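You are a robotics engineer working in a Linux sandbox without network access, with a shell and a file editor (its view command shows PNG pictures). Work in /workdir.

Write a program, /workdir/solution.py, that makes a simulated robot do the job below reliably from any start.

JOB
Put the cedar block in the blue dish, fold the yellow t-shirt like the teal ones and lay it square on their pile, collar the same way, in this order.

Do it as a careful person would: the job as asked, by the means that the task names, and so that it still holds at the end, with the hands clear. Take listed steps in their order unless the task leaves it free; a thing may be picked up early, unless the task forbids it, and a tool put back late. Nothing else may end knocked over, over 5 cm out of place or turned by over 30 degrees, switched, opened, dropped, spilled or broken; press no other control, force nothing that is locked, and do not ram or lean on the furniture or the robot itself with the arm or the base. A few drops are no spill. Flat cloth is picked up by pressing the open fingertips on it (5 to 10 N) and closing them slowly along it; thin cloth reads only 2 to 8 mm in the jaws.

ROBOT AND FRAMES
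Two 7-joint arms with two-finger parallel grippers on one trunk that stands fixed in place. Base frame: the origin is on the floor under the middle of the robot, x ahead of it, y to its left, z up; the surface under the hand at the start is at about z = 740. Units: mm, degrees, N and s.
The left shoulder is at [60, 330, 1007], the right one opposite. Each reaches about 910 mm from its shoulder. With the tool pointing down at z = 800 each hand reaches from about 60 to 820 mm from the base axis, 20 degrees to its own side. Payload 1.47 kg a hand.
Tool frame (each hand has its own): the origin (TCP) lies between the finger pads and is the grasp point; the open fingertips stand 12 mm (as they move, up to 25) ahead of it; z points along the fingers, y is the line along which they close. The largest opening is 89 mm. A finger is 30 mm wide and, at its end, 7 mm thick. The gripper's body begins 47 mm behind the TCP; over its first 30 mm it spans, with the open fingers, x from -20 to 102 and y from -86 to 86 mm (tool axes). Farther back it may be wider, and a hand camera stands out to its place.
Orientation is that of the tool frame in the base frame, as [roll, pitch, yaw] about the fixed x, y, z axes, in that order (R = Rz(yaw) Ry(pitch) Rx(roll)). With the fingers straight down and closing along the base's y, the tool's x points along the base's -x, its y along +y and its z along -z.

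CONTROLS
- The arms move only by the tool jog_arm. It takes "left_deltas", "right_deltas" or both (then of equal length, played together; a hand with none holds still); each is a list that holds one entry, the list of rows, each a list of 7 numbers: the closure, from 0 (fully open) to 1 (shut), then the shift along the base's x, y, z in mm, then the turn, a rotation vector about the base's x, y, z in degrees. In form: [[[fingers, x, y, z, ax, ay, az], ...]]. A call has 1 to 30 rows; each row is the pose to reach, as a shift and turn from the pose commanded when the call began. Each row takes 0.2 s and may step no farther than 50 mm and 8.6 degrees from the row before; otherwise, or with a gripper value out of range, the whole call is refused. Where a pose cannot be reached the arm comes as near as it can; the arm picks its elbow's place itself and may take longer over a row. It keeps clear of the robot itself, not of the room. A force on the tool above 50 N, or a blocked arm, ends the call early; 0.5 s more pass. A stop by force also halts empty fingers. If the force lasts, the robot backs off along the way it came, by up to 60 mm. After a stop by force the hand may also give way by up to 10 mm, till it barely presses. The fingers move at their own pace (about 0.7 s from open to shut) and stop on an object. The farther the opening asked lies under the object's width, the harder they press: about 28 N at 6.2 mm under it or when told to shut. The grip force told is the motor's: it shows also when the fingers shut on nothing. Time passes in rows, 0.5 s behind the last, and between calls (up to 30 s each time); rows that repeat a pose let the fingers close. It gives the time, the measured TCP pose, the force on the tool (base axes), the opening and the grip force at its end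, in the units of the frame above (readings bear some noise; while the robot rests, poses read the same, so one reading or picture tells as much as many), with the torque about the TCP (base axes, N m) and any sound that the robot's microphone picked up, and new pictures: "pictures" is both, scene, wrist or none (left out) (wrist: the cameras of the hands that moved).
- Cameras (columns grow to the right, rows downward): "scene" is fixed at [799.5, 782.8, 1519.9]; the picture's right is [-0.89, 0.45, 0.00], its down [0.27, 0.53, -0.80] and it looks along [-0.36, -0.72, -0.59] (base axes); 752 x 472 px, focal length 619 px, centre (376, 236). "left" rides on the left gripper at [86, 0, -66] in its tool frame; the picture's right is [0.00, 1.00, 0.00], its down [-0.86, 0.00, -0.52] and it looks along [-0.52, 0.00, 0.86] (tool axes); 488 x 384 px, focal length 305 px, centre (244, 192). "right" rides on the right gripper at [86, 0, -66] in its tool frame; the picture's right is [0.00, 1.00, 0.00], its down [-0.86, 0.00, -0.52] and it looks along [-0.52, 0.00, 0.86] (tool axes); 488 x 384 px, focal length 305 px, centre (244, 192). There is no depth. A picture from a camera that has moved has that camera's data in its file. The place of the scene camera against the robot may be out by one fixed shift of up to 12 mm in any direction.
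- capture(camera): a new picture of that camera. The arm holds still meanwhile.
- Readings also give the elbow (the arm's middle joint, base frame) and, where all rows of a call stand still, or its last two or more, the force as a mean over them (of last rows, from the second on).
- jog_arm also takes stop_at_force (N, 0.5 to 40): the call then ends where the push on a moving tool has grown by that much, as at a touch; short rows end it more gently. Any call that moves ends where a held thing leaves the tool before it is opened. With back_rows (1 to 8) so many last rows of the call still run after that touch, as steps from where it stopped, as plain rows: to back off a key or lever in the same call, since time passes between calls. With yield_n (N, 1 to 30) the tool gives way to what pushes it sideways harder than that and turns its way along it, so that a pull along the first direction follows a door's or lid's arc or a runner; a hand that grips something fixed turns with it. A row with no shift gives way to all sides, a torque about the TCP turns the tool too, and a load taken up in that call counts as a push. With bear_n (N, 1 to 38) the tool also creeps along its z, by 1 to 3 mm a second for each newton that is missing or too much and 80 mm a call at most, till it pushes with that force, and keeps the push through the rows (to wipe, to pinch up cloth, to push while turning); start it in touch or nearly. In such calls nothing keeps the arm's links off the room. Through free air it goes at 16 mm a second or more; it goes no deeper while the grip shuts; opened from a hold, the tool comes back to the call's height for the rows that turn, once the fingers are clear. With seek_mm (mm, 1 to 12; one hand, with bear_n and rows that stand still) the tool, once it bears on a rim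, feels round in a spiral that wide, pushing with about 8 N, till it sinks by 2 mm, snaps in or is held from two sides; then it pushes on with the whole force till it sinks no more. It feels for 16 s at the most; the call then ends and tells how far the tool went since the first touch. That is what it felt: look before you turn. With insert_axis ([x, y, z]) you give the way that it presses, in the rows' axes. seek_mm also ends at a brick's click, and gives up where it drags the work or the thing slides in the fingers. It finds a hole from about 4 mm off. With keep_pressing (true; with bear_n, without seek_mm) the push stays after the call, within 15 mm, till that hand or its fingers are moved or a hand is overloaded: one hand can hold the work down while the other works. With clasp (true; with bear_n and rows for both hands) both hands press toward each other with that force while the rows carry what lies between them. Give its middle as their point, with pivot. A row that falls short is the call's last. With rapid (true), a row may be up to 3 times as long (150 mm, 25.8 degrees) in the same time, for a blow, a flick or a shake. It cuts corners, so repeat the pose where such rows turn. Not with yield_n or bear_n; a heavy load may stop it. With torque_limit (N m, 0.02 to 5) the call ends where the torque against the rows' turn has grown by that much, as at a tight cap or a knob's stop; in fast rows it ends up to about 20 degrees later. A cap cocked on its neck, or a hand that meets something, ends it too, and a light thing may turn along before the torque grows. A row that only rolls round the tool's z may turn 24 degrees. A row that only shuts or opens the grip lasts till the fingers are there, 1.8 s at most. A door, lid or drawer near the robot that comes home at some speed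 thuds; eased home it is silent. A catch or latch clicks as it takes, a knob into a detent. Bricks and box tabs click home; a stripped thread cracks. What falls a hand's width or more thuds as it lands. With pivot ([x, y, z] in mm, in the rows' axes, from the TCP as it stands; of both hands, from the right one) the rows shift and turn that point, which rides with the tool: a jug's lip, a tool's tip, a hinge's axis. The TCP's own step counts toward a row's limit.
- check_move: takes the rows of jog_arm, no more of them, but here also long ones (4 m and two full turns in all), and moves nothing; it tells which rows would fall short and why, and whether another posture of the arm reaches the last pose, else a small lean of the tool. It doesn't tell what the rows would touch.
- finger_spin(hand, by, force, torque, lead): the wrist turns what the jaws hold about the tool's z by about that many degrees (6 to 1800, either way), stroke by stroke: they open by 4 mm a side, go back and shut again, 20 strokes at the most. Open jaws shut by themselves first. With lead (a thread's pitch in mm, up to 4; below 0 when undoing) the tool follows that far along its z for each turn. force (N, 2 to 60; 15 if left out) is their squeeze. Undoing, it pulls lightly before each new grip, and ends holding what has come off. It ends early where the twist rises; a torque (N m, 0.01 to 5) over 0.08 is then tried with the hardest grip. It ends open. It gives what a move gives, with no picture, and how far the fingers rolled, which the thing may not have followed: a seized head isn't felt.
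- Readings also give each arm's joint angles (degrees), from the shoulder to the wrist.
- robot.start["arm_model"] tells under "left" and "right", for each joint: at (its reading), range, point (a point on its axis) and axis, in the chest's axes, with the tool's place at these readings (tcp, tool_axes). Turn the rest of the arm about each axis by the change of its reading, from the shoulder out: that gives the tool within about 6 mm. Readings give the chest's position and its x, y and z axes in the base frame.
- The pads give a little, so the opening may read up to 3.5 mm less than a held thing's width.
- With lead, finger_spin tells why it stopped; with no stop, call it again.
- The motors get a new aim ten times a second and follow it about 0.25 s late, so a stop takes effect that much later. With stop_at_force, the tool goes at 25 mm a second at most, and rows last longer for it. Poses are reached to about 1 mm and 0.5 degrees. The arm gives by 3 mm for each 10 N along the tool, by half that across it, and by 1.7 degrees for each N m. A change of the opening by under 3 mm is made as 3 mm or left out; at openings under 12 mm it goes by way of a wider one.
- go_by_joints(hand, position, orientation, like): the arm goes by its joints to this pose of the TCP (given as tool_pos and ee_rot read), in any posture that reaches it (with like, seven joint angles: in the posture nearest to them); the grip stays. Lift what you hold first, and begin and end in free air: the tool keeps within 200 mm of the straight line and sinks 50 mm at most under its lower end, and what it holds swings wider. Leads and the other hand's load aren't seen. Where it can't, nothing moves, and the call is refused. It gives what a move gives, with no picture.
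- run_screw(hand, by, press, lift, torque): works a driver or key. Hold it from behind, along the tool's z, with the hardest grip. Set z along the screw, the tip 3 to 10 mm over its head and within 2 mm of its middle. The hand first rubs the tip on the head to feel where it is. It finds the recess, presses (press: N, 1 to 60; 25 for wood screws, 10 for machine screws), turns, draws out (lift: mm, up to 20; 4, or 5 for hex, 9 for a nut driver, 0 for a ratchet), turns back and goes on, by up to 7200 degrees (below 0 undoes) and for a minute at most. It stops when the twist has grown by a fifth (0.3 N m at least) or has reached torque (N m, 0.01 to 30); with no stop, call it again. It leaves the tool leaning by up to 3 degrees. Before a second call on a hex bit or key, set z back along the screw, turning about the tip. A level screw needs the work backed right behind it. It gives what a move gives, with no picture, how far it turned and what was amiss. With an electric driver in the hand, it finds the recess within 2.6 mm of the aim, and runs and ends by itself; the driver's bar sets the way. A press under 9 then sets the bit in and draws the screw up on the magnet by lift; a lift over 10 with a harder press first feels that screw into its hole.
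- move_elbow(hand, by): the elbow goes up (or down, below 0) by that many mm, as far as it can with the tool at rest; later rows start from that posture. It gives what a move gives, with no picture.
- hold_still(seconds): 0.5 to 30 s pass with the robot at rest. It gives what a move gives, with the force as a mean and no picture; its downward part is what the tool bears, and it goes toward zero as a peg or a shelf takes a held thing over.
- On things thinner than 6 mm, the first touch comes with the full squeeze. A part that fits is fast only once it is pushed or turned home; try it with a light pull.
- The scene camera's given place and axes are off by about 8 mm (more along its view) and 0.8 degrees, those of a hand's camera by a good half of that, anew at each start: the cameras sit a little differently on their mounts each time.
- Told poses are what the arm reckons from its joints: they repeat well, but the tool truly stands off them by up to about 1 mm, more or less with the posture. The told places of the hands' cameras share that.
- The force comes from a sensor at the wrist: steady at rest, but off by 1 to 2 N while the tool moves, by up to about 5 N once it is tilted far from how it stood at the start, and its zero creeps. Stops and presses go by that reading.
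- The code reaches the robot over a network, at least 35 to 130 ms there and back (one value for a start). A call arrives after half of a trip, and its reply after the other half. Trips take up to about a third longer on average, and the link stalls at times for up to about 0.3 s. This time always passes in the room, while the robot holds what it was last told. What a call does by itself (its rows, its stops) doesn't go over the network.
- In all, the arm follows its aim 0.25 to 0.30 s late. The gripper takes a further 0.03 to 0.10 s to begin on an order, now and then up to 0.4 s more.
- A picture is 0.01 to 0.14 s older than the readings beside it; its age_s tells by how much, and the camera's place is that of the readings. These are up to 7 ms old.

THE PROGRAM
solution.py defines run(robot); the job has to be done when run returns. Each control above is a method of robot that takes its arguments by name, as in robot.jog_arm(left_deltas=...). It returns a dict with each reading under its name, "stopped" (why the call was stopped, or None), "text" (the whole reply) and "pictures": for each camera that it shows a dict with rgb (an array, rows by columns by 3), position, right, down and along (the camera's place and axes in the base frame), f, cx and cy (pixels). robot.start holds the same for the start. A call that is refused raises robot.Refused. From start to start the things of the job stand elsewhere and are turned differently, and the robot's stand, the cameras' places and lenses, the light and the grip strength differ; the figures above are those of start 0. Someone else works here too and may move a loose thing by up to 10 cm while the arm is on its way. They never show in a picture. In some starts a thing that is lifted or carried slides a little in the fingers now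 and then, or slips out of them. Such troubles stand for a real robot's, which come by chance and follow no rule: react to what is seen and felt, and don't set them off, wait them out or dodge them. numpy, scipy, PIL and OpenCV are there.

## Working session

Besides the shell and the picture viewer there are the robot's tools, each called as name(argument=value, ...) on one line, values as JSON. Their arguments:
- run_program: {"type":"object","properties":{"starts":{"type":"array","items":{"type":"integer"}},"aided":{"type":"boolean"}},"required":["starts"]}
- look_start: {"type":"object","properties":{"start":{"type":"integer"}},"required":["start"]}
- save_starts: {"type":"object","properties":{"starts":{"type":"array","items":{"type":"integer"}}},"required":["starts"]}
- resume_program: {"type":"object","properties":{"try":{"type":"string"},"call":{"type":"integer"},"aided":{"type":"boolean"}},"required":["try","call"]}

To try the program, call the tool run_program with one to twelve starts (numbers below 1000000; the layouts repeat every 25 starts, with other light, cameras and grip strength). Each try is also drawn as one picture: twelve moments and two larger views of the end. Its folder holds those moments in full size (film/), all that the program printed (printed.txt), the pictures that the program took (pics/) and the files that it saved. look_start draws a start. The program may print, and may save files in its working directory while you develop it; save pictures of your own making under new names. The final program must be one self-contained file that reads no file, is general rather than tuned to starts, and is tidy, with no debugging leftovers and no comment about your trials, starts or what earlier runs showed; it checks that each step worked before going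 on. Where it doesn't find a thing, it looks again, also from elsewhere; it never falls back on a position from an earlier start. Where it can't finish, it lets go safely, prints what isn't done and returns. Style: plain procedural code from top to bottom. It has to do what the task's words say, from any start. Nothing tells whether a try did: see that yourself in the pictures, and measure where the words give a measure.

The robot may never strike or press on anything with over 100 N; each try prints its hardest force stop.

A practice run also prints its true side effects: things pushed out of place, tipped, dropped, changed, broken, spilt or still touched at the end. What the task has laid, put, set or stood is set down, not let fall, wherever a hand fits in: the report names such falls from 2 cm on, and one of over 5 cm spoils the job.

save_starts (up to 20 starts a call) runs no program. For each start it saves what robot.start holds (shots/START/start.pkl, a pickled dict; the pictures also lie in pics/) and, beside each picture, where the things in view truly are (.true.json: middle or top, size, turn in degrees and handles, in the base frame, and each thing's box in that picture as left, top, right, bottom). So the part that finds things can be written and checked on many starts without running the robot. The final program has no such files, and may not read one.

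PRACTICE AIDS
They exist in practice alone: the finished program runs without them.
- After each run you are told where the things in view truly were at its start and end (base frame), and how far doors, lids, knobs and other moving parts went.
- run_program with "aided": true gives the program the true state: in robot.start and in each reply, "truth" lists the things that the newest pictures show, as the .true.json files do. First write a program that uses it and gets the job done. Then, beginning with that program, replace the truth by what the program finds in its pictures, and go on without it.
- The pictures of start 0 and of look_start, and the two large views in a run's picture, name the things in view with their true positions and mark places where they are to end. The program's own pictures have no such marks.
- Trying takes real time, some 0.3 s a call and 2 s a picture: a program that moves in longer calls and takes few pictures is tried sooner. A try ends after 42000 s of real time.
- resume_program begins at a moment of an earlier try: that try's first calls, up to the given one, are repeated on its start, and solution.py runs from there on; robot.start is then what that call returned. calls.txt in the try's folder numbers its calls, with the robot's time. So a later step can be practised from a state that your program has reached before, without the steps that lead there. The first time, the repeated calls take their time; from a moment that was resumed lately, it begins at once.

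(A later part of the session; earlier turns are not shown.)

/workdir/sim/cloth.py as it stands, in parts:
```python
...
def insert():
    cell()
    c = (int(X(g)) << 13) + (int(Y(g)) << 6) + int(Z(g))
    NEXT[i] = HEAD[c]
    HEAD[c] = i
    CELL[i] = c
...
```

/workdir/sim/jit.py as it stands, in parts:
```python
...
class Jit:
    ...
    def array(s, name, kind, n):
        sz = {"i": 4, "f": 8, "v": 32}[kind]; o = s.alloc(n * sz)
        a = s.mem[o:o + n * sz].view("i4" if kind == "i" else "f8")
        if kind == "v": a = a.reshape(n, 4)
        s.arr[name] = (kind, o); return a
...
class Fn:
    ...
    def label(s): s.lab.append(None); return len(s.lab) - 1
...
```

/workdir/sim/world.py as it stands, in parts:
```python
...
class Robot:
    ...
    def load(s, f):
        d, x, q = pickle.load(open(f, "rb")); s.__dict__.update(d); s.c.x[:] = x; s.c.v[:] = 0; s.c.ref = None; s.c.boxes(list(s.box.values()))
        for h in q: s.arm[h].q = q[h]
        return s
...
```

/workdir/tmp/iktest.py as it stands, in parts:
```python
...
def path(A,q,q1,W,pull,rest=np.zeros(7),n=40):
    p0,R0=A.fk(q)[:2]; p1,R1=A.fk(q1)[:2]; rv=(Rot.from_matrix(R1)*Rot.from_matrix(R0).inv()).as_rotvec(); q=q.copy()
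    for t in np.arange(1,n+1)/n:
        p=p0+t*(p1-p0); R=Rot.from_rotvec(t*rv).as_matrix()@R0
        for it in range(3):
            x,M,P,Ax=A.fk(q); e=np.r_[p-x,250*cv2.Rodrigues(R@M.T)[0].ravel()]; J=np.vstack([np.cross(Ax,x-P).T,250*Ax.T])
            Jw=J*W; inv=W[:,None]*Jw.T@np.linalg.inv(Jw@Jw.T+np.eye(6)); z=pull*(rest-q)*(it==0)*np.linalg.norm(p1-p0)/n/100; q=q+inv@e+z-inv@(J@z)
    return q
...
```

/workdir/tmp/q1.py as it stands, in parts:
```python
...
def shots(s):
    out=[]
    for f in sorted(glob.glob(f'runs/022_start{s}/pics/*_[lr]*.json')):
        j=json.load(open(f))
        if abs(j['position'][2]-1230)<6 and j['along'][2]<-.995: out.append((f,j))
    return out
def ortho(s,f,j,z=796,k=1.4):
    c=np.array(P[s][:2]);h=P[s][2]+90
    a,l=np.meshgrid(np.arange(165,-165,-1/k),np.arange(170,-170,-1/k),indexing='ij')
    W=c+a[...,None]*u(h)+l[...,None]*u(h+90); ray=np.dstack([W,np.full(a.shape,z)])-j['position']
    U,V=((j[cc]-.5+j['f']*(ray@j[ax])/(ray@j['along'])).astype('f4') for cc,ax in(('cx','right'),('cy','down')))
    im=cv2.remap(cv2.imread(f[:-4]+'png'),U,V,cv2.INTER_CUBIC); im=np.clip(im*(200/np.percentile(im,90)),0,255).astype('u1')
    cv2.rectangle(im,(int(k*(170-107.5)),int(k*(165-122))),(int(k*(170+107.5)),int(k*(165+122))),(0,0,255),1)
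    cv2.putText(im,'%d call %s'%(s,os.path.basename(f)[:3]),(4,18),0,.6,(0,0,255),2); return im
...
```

View /workdir/tmp/a.png

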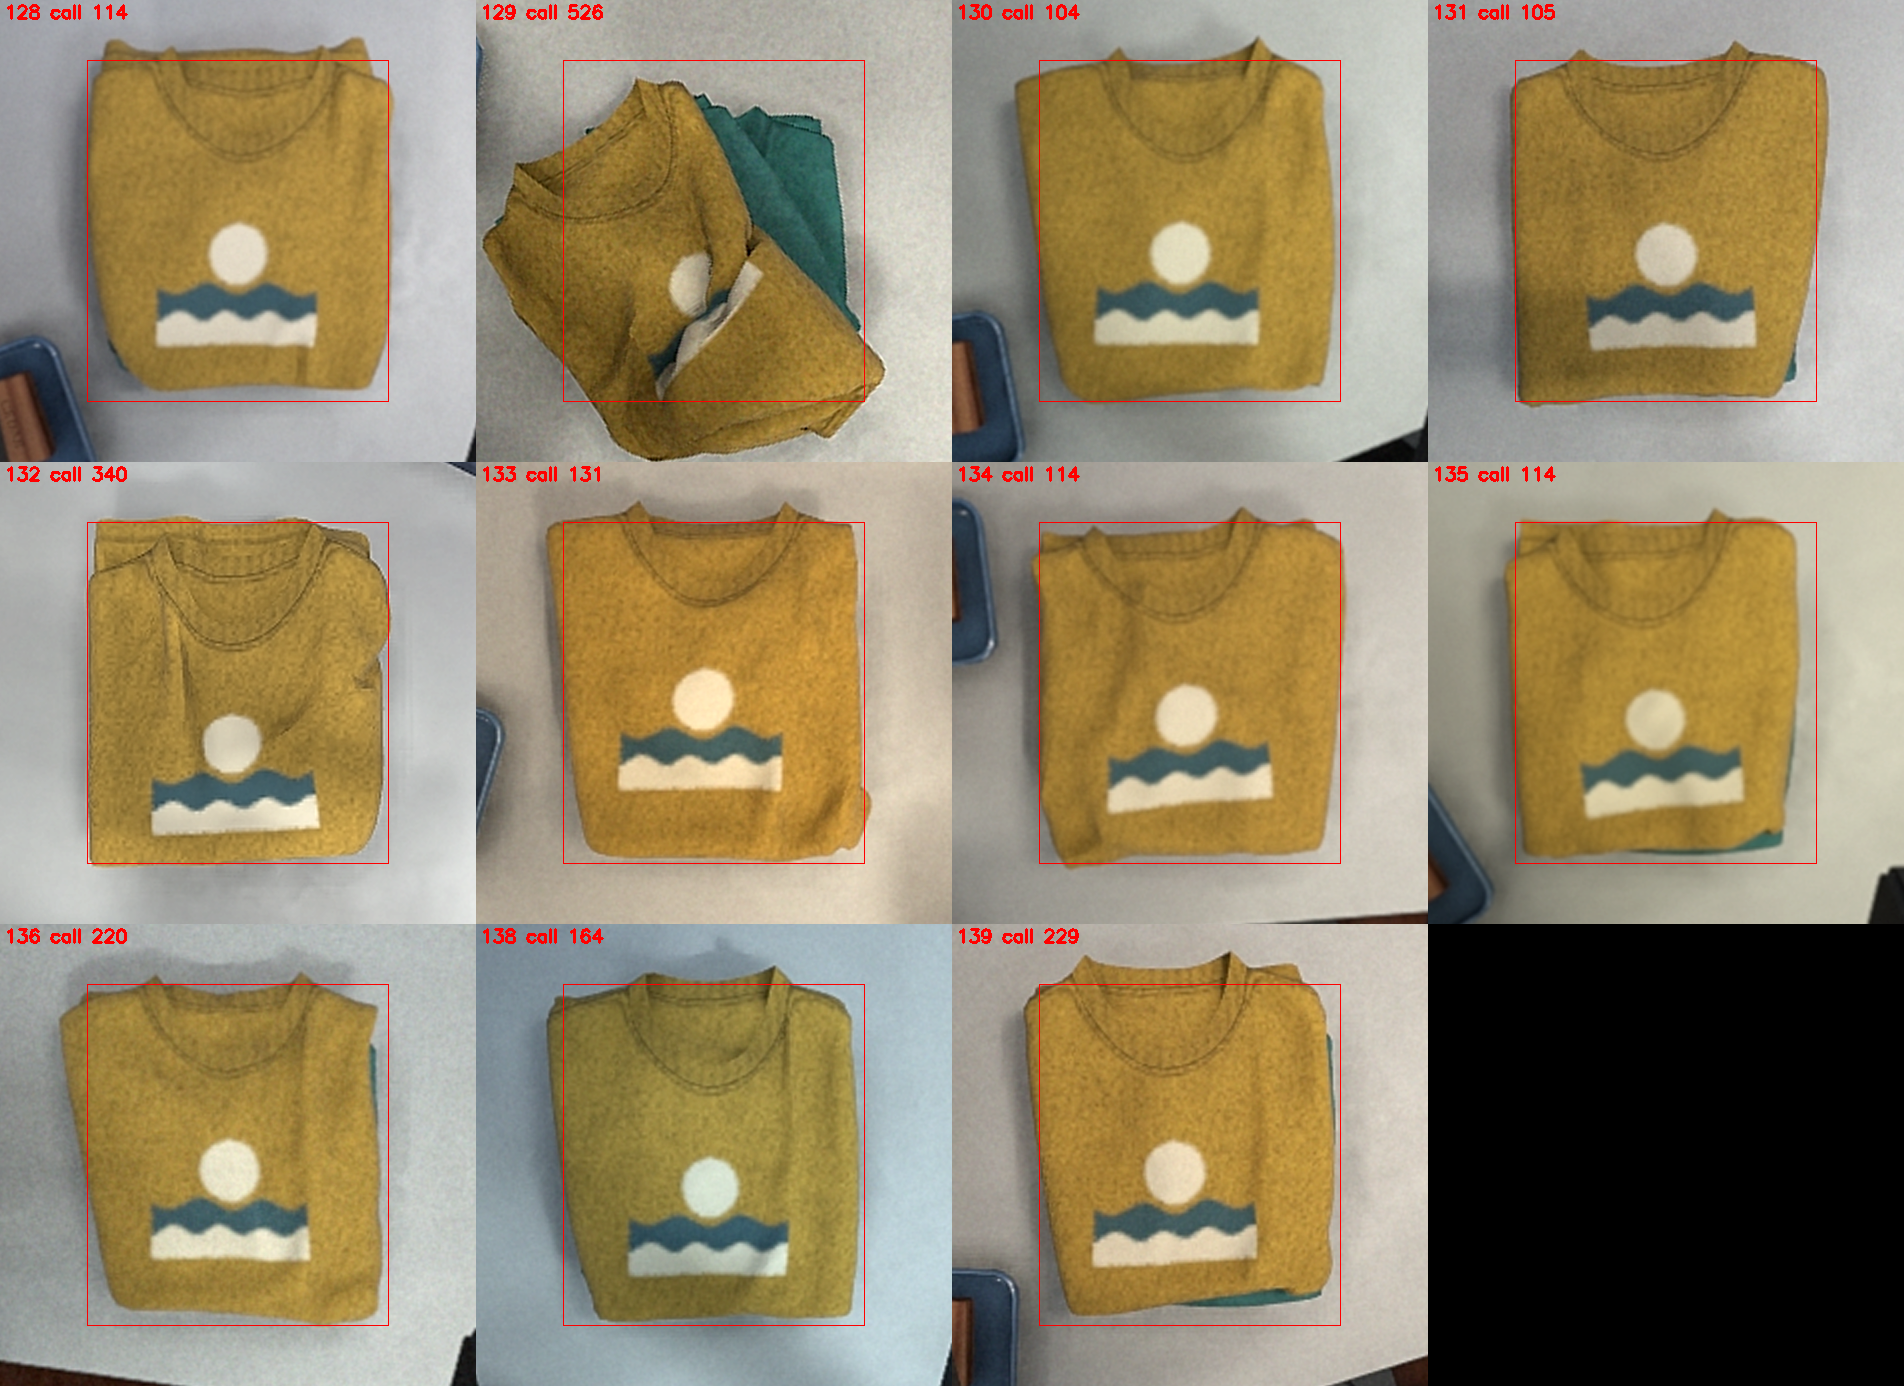

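```bash
cd /workdir && cat > tmp/q2.py <<'E'
import sys; sys.path.insert(0,'tmp')
from q1 import *
from scipy import ndimage as ndi
_rect=cv2.rectangle; cv2.rectangle=lambda *a:None; cv2.putText=lambda *a:None
for s in P:
    S=shots(s)[::2]
    if not S: continue
    im=ortho(s,*S[-1],z=790,k=1).astype('f4'); g=np.median(im[:25].reshape(-1,3),0); h=cv2.cvtColor(cv2.GaussianBlur(im/g,(0,0),1),cv2.COLOR_BGR2HSV)
    m=ndi.binary_opening((h[...,0]>31)&(h[...,0]<62)&(h[...,1]>.35),iterations=1); L,n=ndi.label(m); m=ndi.binary_fill_holes(L==1+np.argmax(np.bincount(L.ravel())[1:]))
    i,j=np.nonzero(m); a,l=165-i,170-j; med=[];mx=[]
    for x,y,half in((a,l,122),(l,a,107.5),(-a,l,122),(-l,a,107.5)):
        e=np.array([x[abs(y-c)<3].max(initial=0) for c in np.linspace(-85,85,25)]); med.append(np.median(e)-half); mx.append(x.max()-half)
    med,mx=np.array(med),np.array(mx)
    print(s,'edges front/left/back/right',med.round(),'farthest',mx.round(),'out of own edge',(mx-med).round(),'size diff',(med[:2]+med[2:]).round())
E
python3 tmp/q2.py; awk '{print}' runs/022_start129/calls.txt | tail -45 | tr '\n' ';'
```

```text
128 edges front/left/back/right [  9.  -0. -10.   2.] farthest [17.  2. -8.  4.] out of own edge [8. 2. 2. 2.] size diff [-1.  1.]
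129 edges front/left/back/right [-49.  38.  35. -70.] farthest [-12.  60.  42.  14.] out of own edge [37. 21.  7. 85.] size diff [-14. -32.]
130 edges front/left/back/right [ 2.  6. -6. -6.] farthest [17. 18.  1. -4.] out of own edge [15. 13.  7.  3.] size diff [-4. -1.]
131 edges front/left/back/right [ 3.  2. -4.  2.] farthest [14.  4.  3.  8.] out of own edge [11.  2.  7.  7.] size diff [-1.  4.]
132 edges front/left/back/right [ 3. -0. -1. -4.] farthest [6. 0. 2. 2.] out of own edge [3. 1. 3. 6.] size diff [ 2. -5.]
133 edges front/left/back/right [ 5.  0. -4. -2.] farthest [15. 14. -1.  4.] out of own edge [10. 13.  3.  7.] size diff [ 1. -2.]
134 edges front/left/back/right [-4.  0. -6. -0.] farthest [11.  6.  3.  4.] out of own edge [15.  6.  9.  4.] size diff [-10.   0.]
135 edges front/left/back/right [  1.   4. -10. -14.] farthest [ 10.   8.  -4. -12.] out of own edge [9. 5. 6. 2.] size diff [ -9. -11.]
136 edges front/left/back/right [-1.  6. -8. -8.] farthest [ 8. 20.  0. -4.] out of own edge [ 9. 15.  8.  3.] size diff [-9. -2.]
138 edges front/left/back/right [ 5.  4. -5. -4.] farthest [13. 12. -3. -4.] out of own edge [8. 8. 2. 1.] size diff [0. 0.]
139 edges front/left/back/right [ 15.   2. -17.  -6.] farthest [24. 12. -7. -4.] out of own edge [ 9. 10. 10.  2.] size diff [-2. -5.]
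424 1229.6 s jog_arm;425 1234.6 s go_by_joints;426 1237.1 s go_by_joints;427 1237.1 s check_move;428 1237.2 s check_move;429 1237.2 s check_move;430 1241.0 s jog_arm;431 1242.8 s jog_arm;432 1246.8 s jog_arm;433 1248.9 s jog_arm;434 1252.9 s jog_arm;435 1254.7 s jog_arm;436 1259.1 s jog_arm;437 1261.7 s go_by_joints;438 1265.1 s go_by_joints;439 1265.1 s check_move;440 1265.2 s check_move;441 1269.4 s jog_arm;442 1273.3 s jog_arm;443 1280.9 s jog_arm;444 1284.3 s jog_arm;445 1287.7 s jog_arm;446 1290.4 s jog_arm;447 1294.0 s jog_arm;448 1296.3 s go_by_joints;449 1298.1 s go_by_joints;450 1298.2 s check_move;451 1298.2 s check_move;452 1298.2 s check_move;453 1298.3 s check_move;454 1298.4 s check_move;455 1298.4 s check_move;456 1298.5 s check_move;457 1298.5 s check_move;458 1301.9 s jog_arm;459 1314.3 s jog_arm;460 1319.3 s jog_arm;461 1323.6 s jog_arm;462 1325.4 s jog_arm;463 1326.4 s jog_arm;464 1329.6 s go_by_joints;465 1331.9 s go_by_joints;466 1334.4 s jog_arm;467 1336.0 s jog_arm;468 1339.3 s jog_arm;
```

View /workdir/runs/022_start129/film.png

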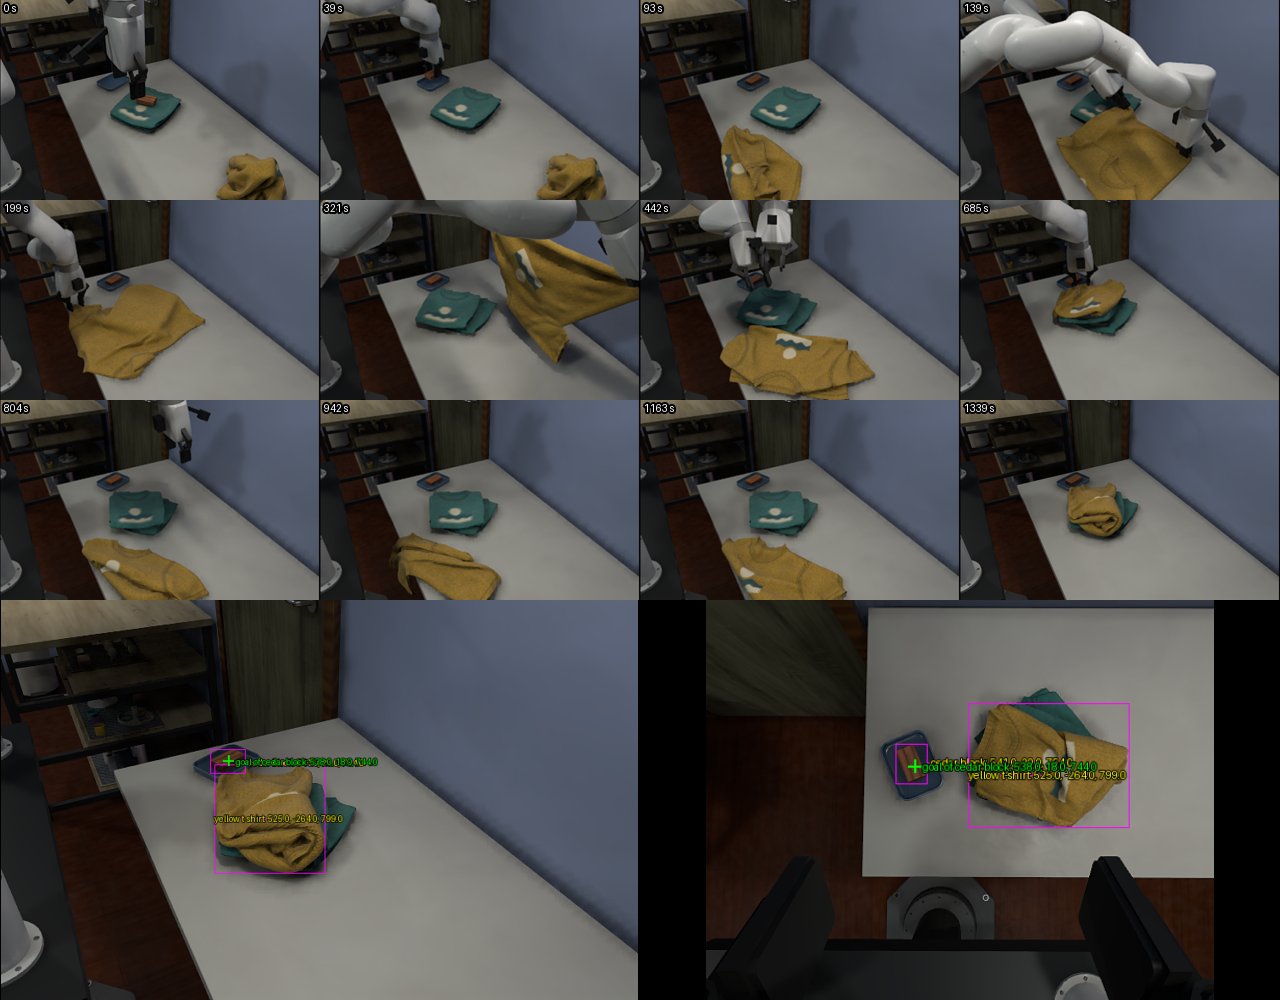

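View /workdir/runs/022_start137/film.png

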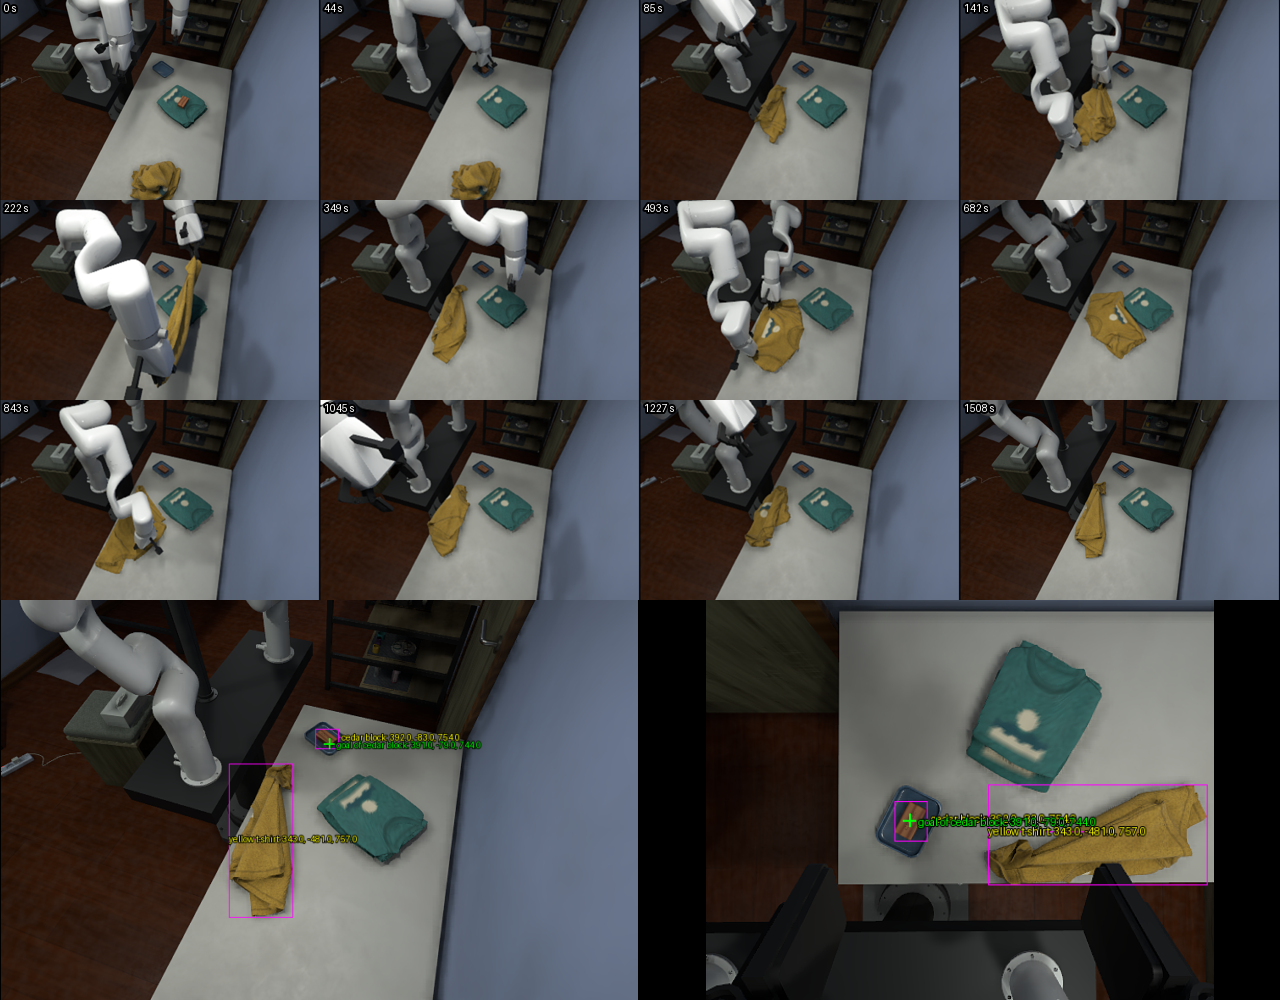

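```bash
cd /workdir && grep -n "^PILE" sim/world.py | cut -c1-700; cat > tmp/q3.py <<'E'
import sys; sys.path.insert(0,'tmp')
from q1 import *
s=int(sys.argv[1]); yc=float(sys.argv[2]); calls={}
for f in sorted(glob.glob(f'runs/022_start{s}/pics/*_[lr]*.json')):
    j=json.load(open(f))
    if j['position'][2]>1385: calls.setdefault(int(os.path.basename(f)[:3]),[]).append((f,j))
G=np.stack(np.meshgrid(np.arange(880,170,-3.),np.arange(yc+480,yc-480,-3.),indexing='ij'),-1); T=[]; last=-9
for c,S in calls.items():
    if c<25: continue
    if c-last>1: im=np.zeros((*G.shape[:2],3),'u1'); best=np.zeros(G.shape[:2]); T.append(im); c0=c
    last=c
    for f,j in S:
        ray=np.dstack([G,np.full(best.shape,745.)])-j['position']; U,V=((j[cc]-.5+j['f']*(ray@j[ax])/(ray@j['along'])).astype('f4') for cc,ax in(('cx','right'),('cy','down')))
        w=np.minimum(np.minimum(U,487-U),8*np.minimum(V,383-V))*((V<236)|(abs(U-244)<100)); p=cv2.remap(cv2.imread(f[:-4]+'png'),U,V,1); p=np.clip(p*(190/np.percentile(p,92)),0,255); im[w>best]=p[w>best]; best=np.maximum(best,w)
    cv2.putText(im,'%d c%d'%(len(T),c0),(4,16),0,.55,(0,0,255),2)
n=6; T+=[np.zeros_like(T[0])]*(-len(T)%n); cv2.imwrite(sys.argv[3],np.vstack([np.hstack(T[i:i+n]) for i in range(0,len(T),n)]))
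E
python3 tmp/q3.py 137 -480 tmp/a.png; python3 tmp/q3.py 129 -450 tmp/c.png
```

```text
6:PILE = [(253,7,-76),(190,9,-91),(205,203,-57),(281,59,-114),(262,-240,-57),(222,155,-112),(268,209,-90),(302,-143,-64),(268,-3,-94),(175,83,-95),(241,83,-112),(192,81,-82),(321,-327,-114),(280,148,-114),(201,40,-107),(234,30,-59),(352,-143,-67),(300,-98,-91),(260,57,-119),(205,34,-77),(312,75,-90),(196,172,-95),(290,22,-66),(245,-45,-97),(210,58,-113)]
```

View /workdir/tmp/a.png

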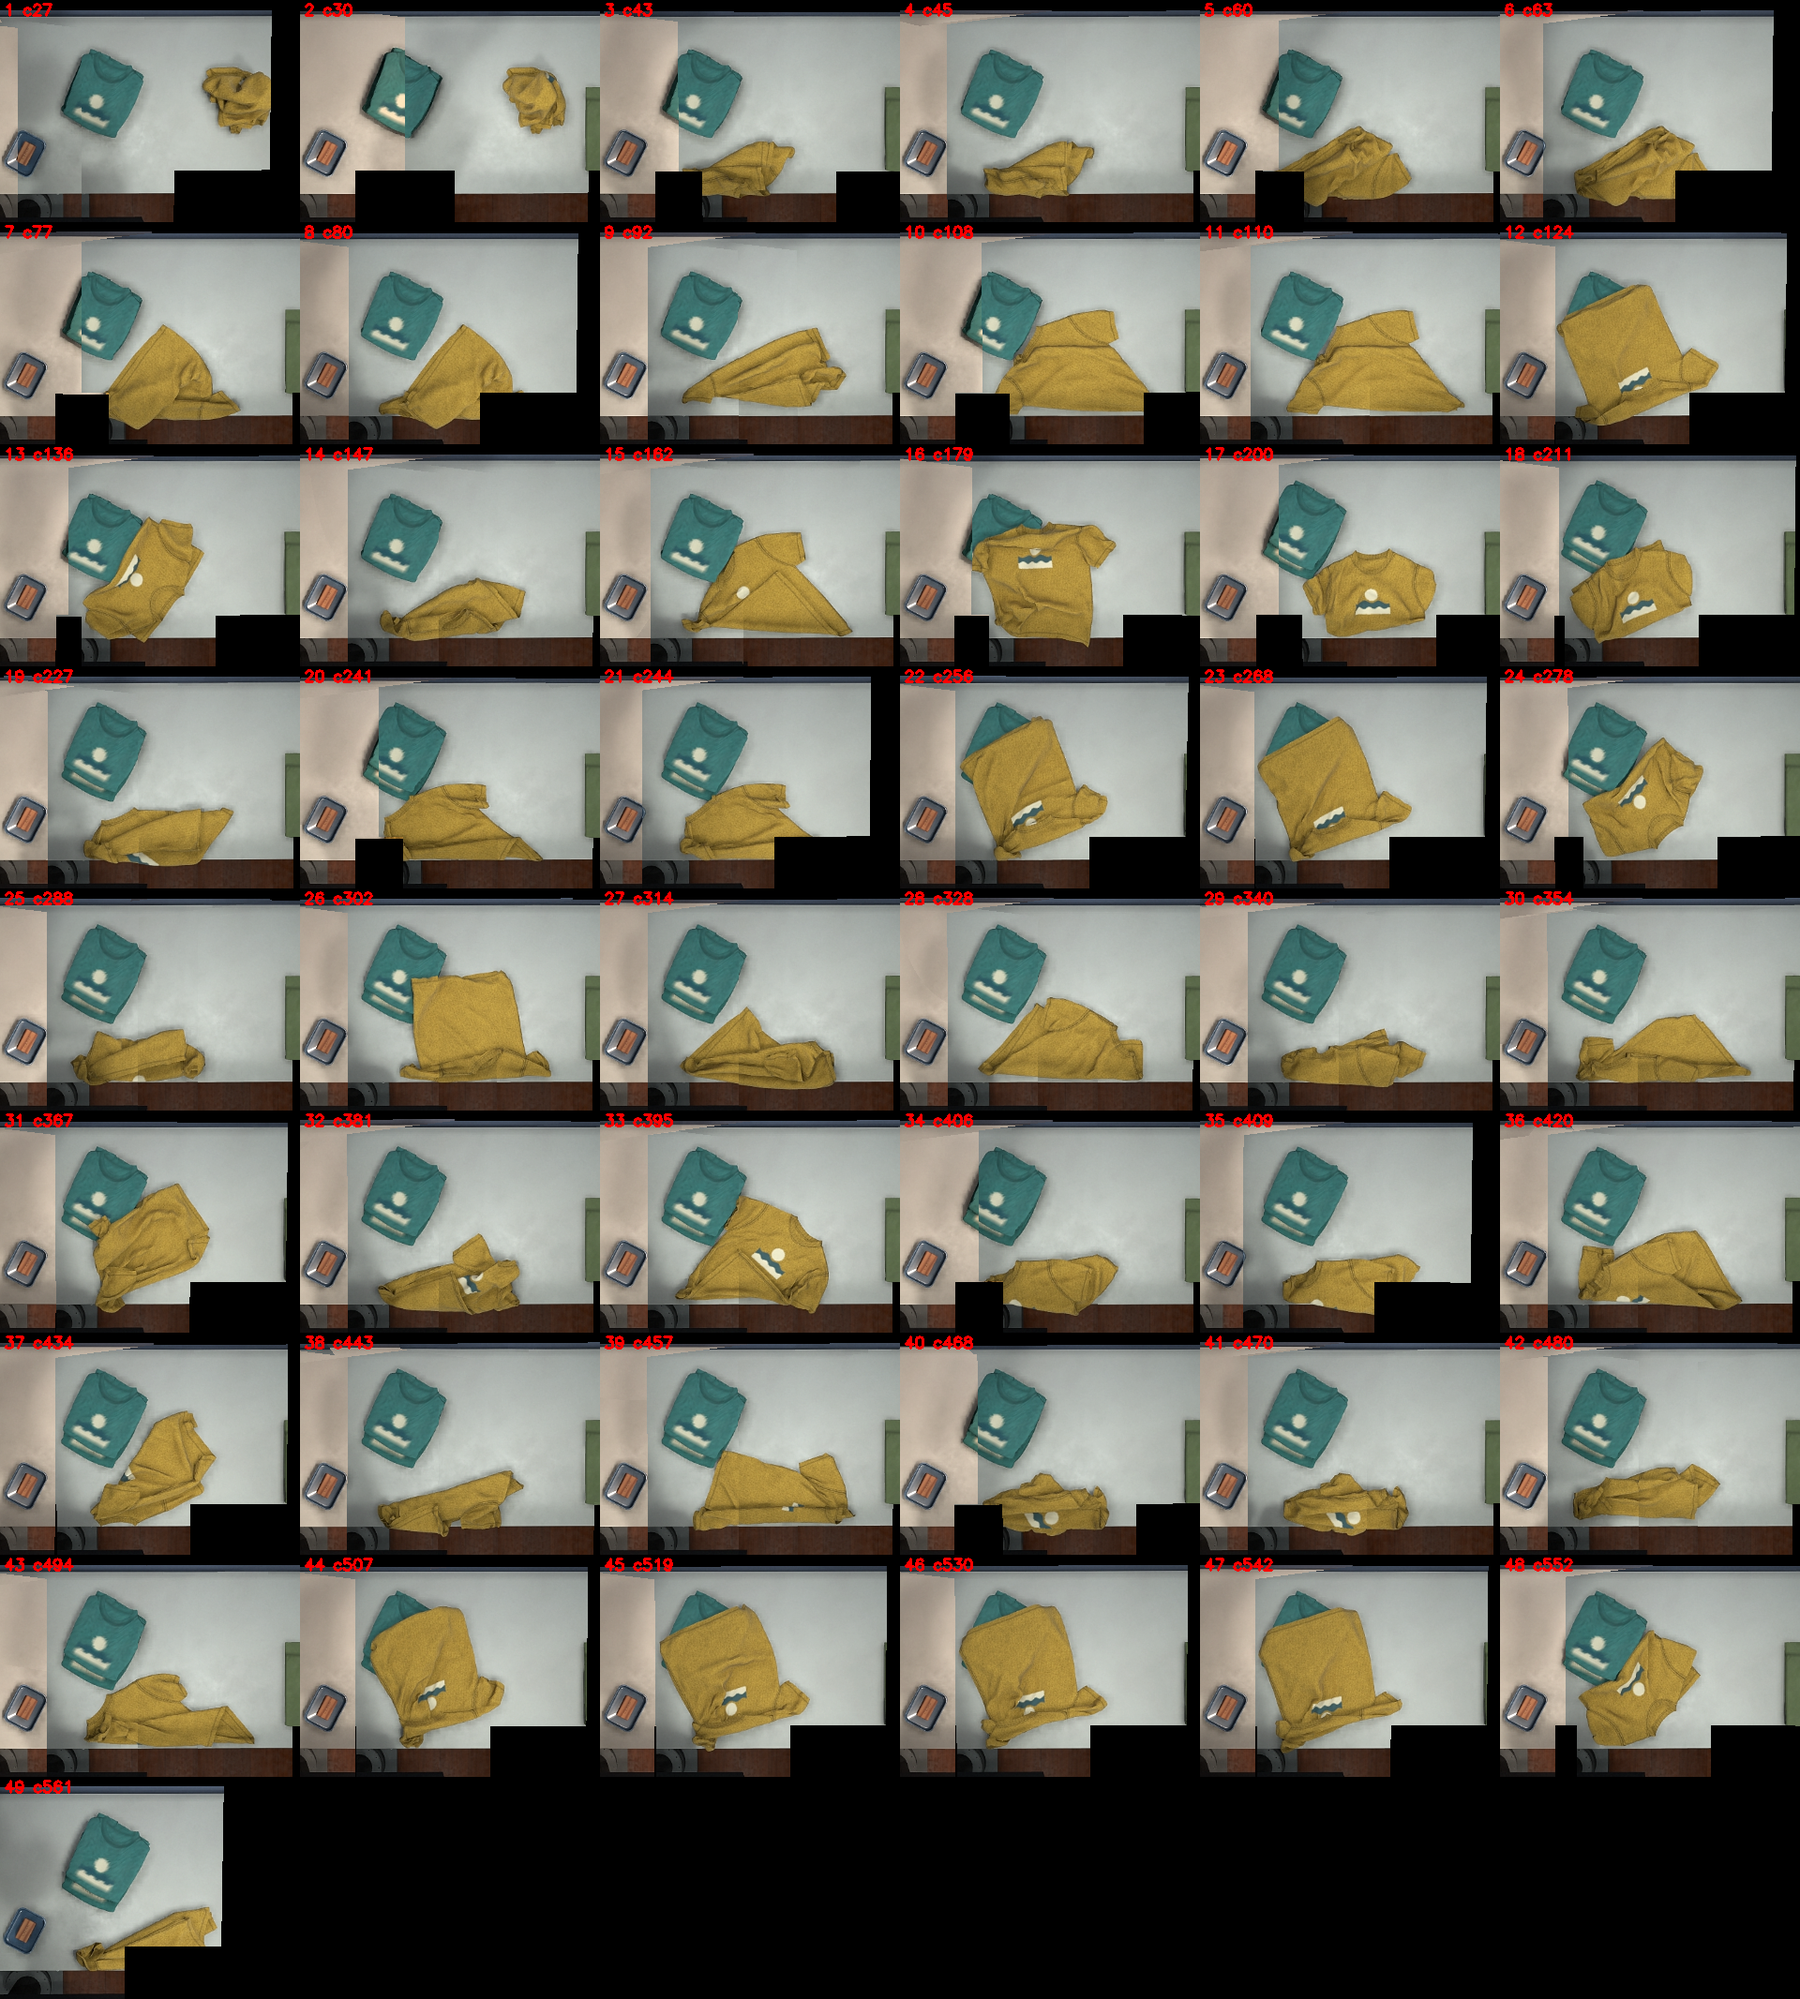

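View /workdir/tmp/c.png

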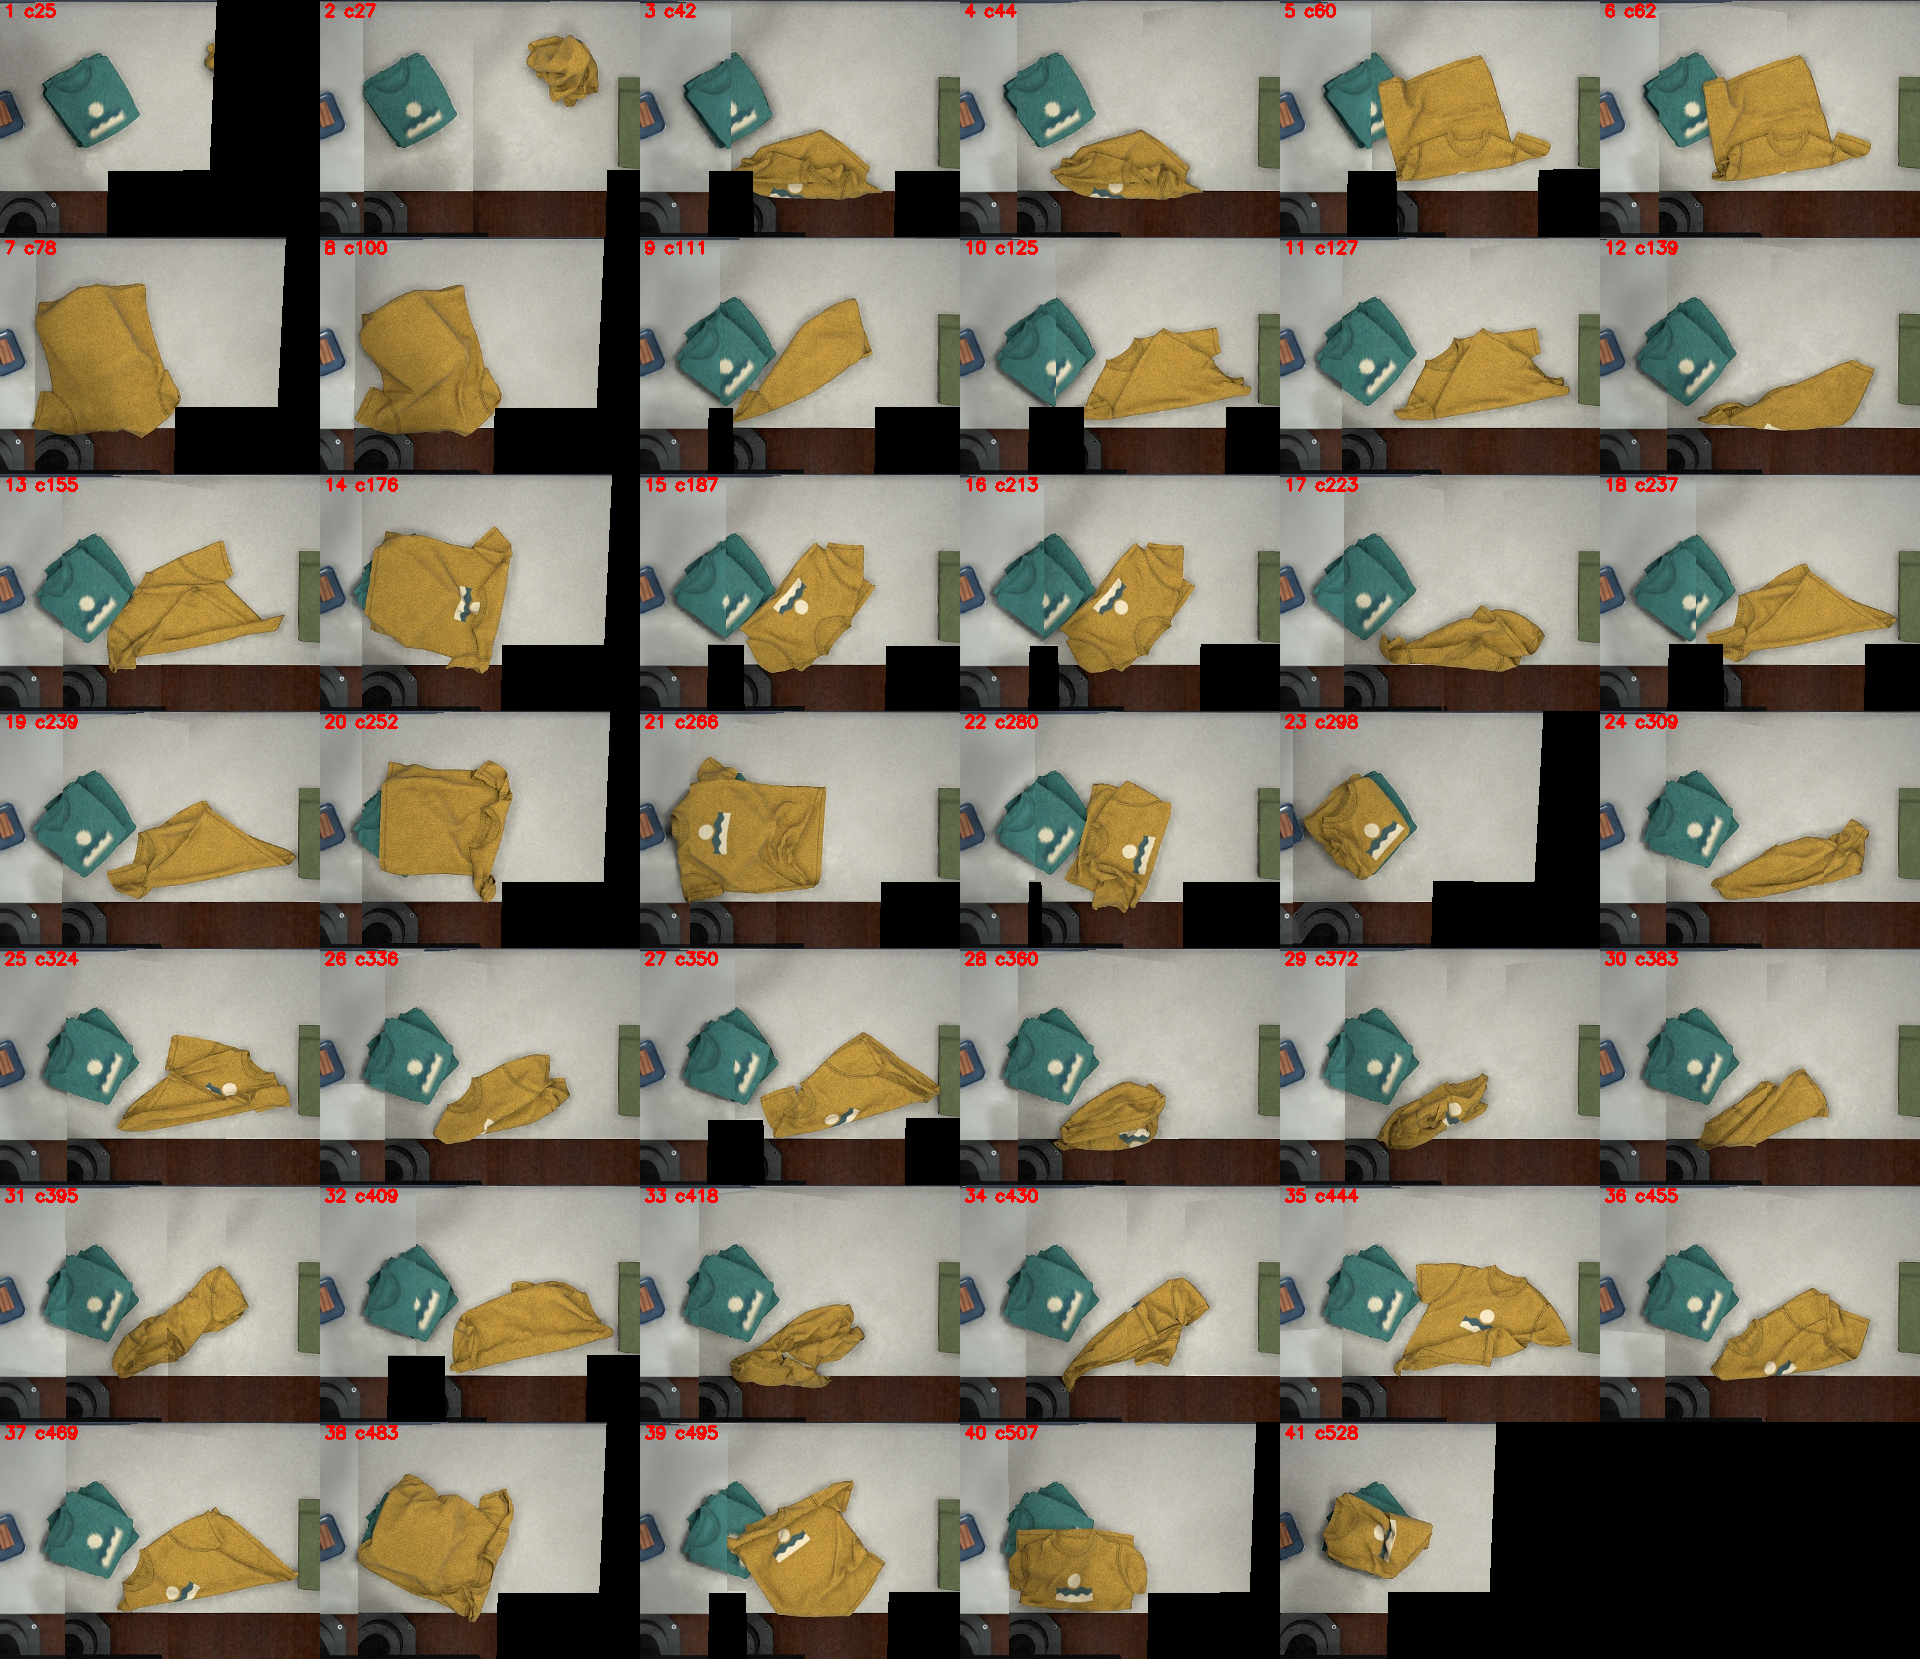

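```bash
cd /workdir && cat > tmp/q4.py <<'E'
import sys; sys.path.insert(0,'tmp')
from q1 import *
from scipy import ndimage as ndi
cv2.rectangle=lambda *a:None; cv2.putText=lambda *a:None
for s,cs in((129,(25,27,455,469)),(137,(27,45,480,561))):
  for c in cs:
    for f in sorted(glob.glob(f'runs/022_start{s}/pics/{c:03d}_[lr]*.json')):
        j=json.load(open(f)); im=ortho(s,f,j,z=781,k=1).astype('f4'); h=cv2.cvtColor(im/255,cv2.COLOR_BGR2HSV)
        teal=ndi.binary_fill_holes(ndi.binary_closing((h[...,0]>150)&(h[...,0]<200)&(h[...,1]>.25),iterations=3))
        L,n=ndi.label(ndi.binary_opening(ndi.binary_erosion(teal,iterations=4)&(h[...,1]<.3)&(h[...,2]>.45)))
        if not n: continue
        i,k=np.nonzero(L==1+np.argmax(np.bincount(L.ravel())[1:]))
        if len(i)<1500: continue
        p=np.column_stack([165-i,170-k]); v=np.linalg.eigh(np.cov(p.T))[1][:,0]; v*=np.sign(v[0])
        print(s,c,'turn',round(np.degrees(np.arctan2(v[1],v[0]))),'centre',(p.mean(0)+85*v).round())
E
python3 tmp/q4.py; cmp solution.py runs/022_start139/solution.py && echo "delivered file = tested file"; grep -n "#" solution.py | cut -c1-150; grep -n -i "truth\|open(\|pickle\|imwrite\|start [0-9]\|trial\|debug" solution.py; grep -c "print(f" solution.py
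```

```text
129 25 turn 0 centre [-0.  7.]
129 27 turn 10 centre [51. 30.]
129 27 turn 0 centre [-1.  7.]
129 455 turn 35 centre [-36.  36.]
129 455 turn 35 centre [-34.  31.]
129 469 turn 35 centre [-36.  36.]
129 469 turn 34 centre [-35.  31.]
137 27 turn 0 centre [-2.  6.]
137 45 turn 0 centre [-1.  3.]
137 45 turn 1 centre [-1.  5.]
137 480 turn -4 centre [41. 10.]
137 480 turn -4 centre [40. 11.]
137 561 turn -4 centre [38. 12.]
delivered file = tested file
14:WRIST_RANGE = (230, 636)  # distances from the shoulder that the wrist can keep
15:CAMERA = np.array([86.0, 0, -66])  # place of a hand's camera in the tool frame
16:CAMERA_DIP = 31  # angle between that camera's view and the fingers
19:SWEEP = 75  # hanging cloth is drawn this far sideways as it touches down, so that its end trails behind
21:CELL = 2.0  # the table is mapped from above on this grid
24:# Lowest hue, highest hue, least saturation and least brightness, with the table taken as white.
28:# The t-shirt's pattern, measured down from the top of its collar and out from its centre line.
42:# The hands' way over the pile that folds both sides of the shirt under: offset toward the held side, and the heights
43:# at the collar and at the fold. The collar end, heavy with the sleeves, starts higher so that the cloth hangs flat.
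46:arms = {}  # the robot, and each hand's pose, opening and camera corrections
47:room = {}  # what is known of the table and the things on it
50:# ---------------------------------------------------------------- geometry
133:# ---------------------------------------------------------------- moving
284:# ---------------------------------------------------------------- seeing
412:# ---------------------------------------------------------------- the room
494:# ---------------------------------------------------------------- the block
602:# ---------------------------------------------------------------- handling cloth
657:            # The finger on the other hand's side stays put, so that the cloth between the hands isn't strained.
871:# ---------------------------------------------------------------- opening the shirt
1048:# ---------------------------------------------------------------- folding
1135:        # The cloth sags toward its fold as it hangs, so the hands aim a little toward the collar.
1147:        # The hands lean apart by a little more than it takes to keep the arms clear of each other.
1299:            # The more steps are left, the neater it has to be not to be folded again.
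1
```

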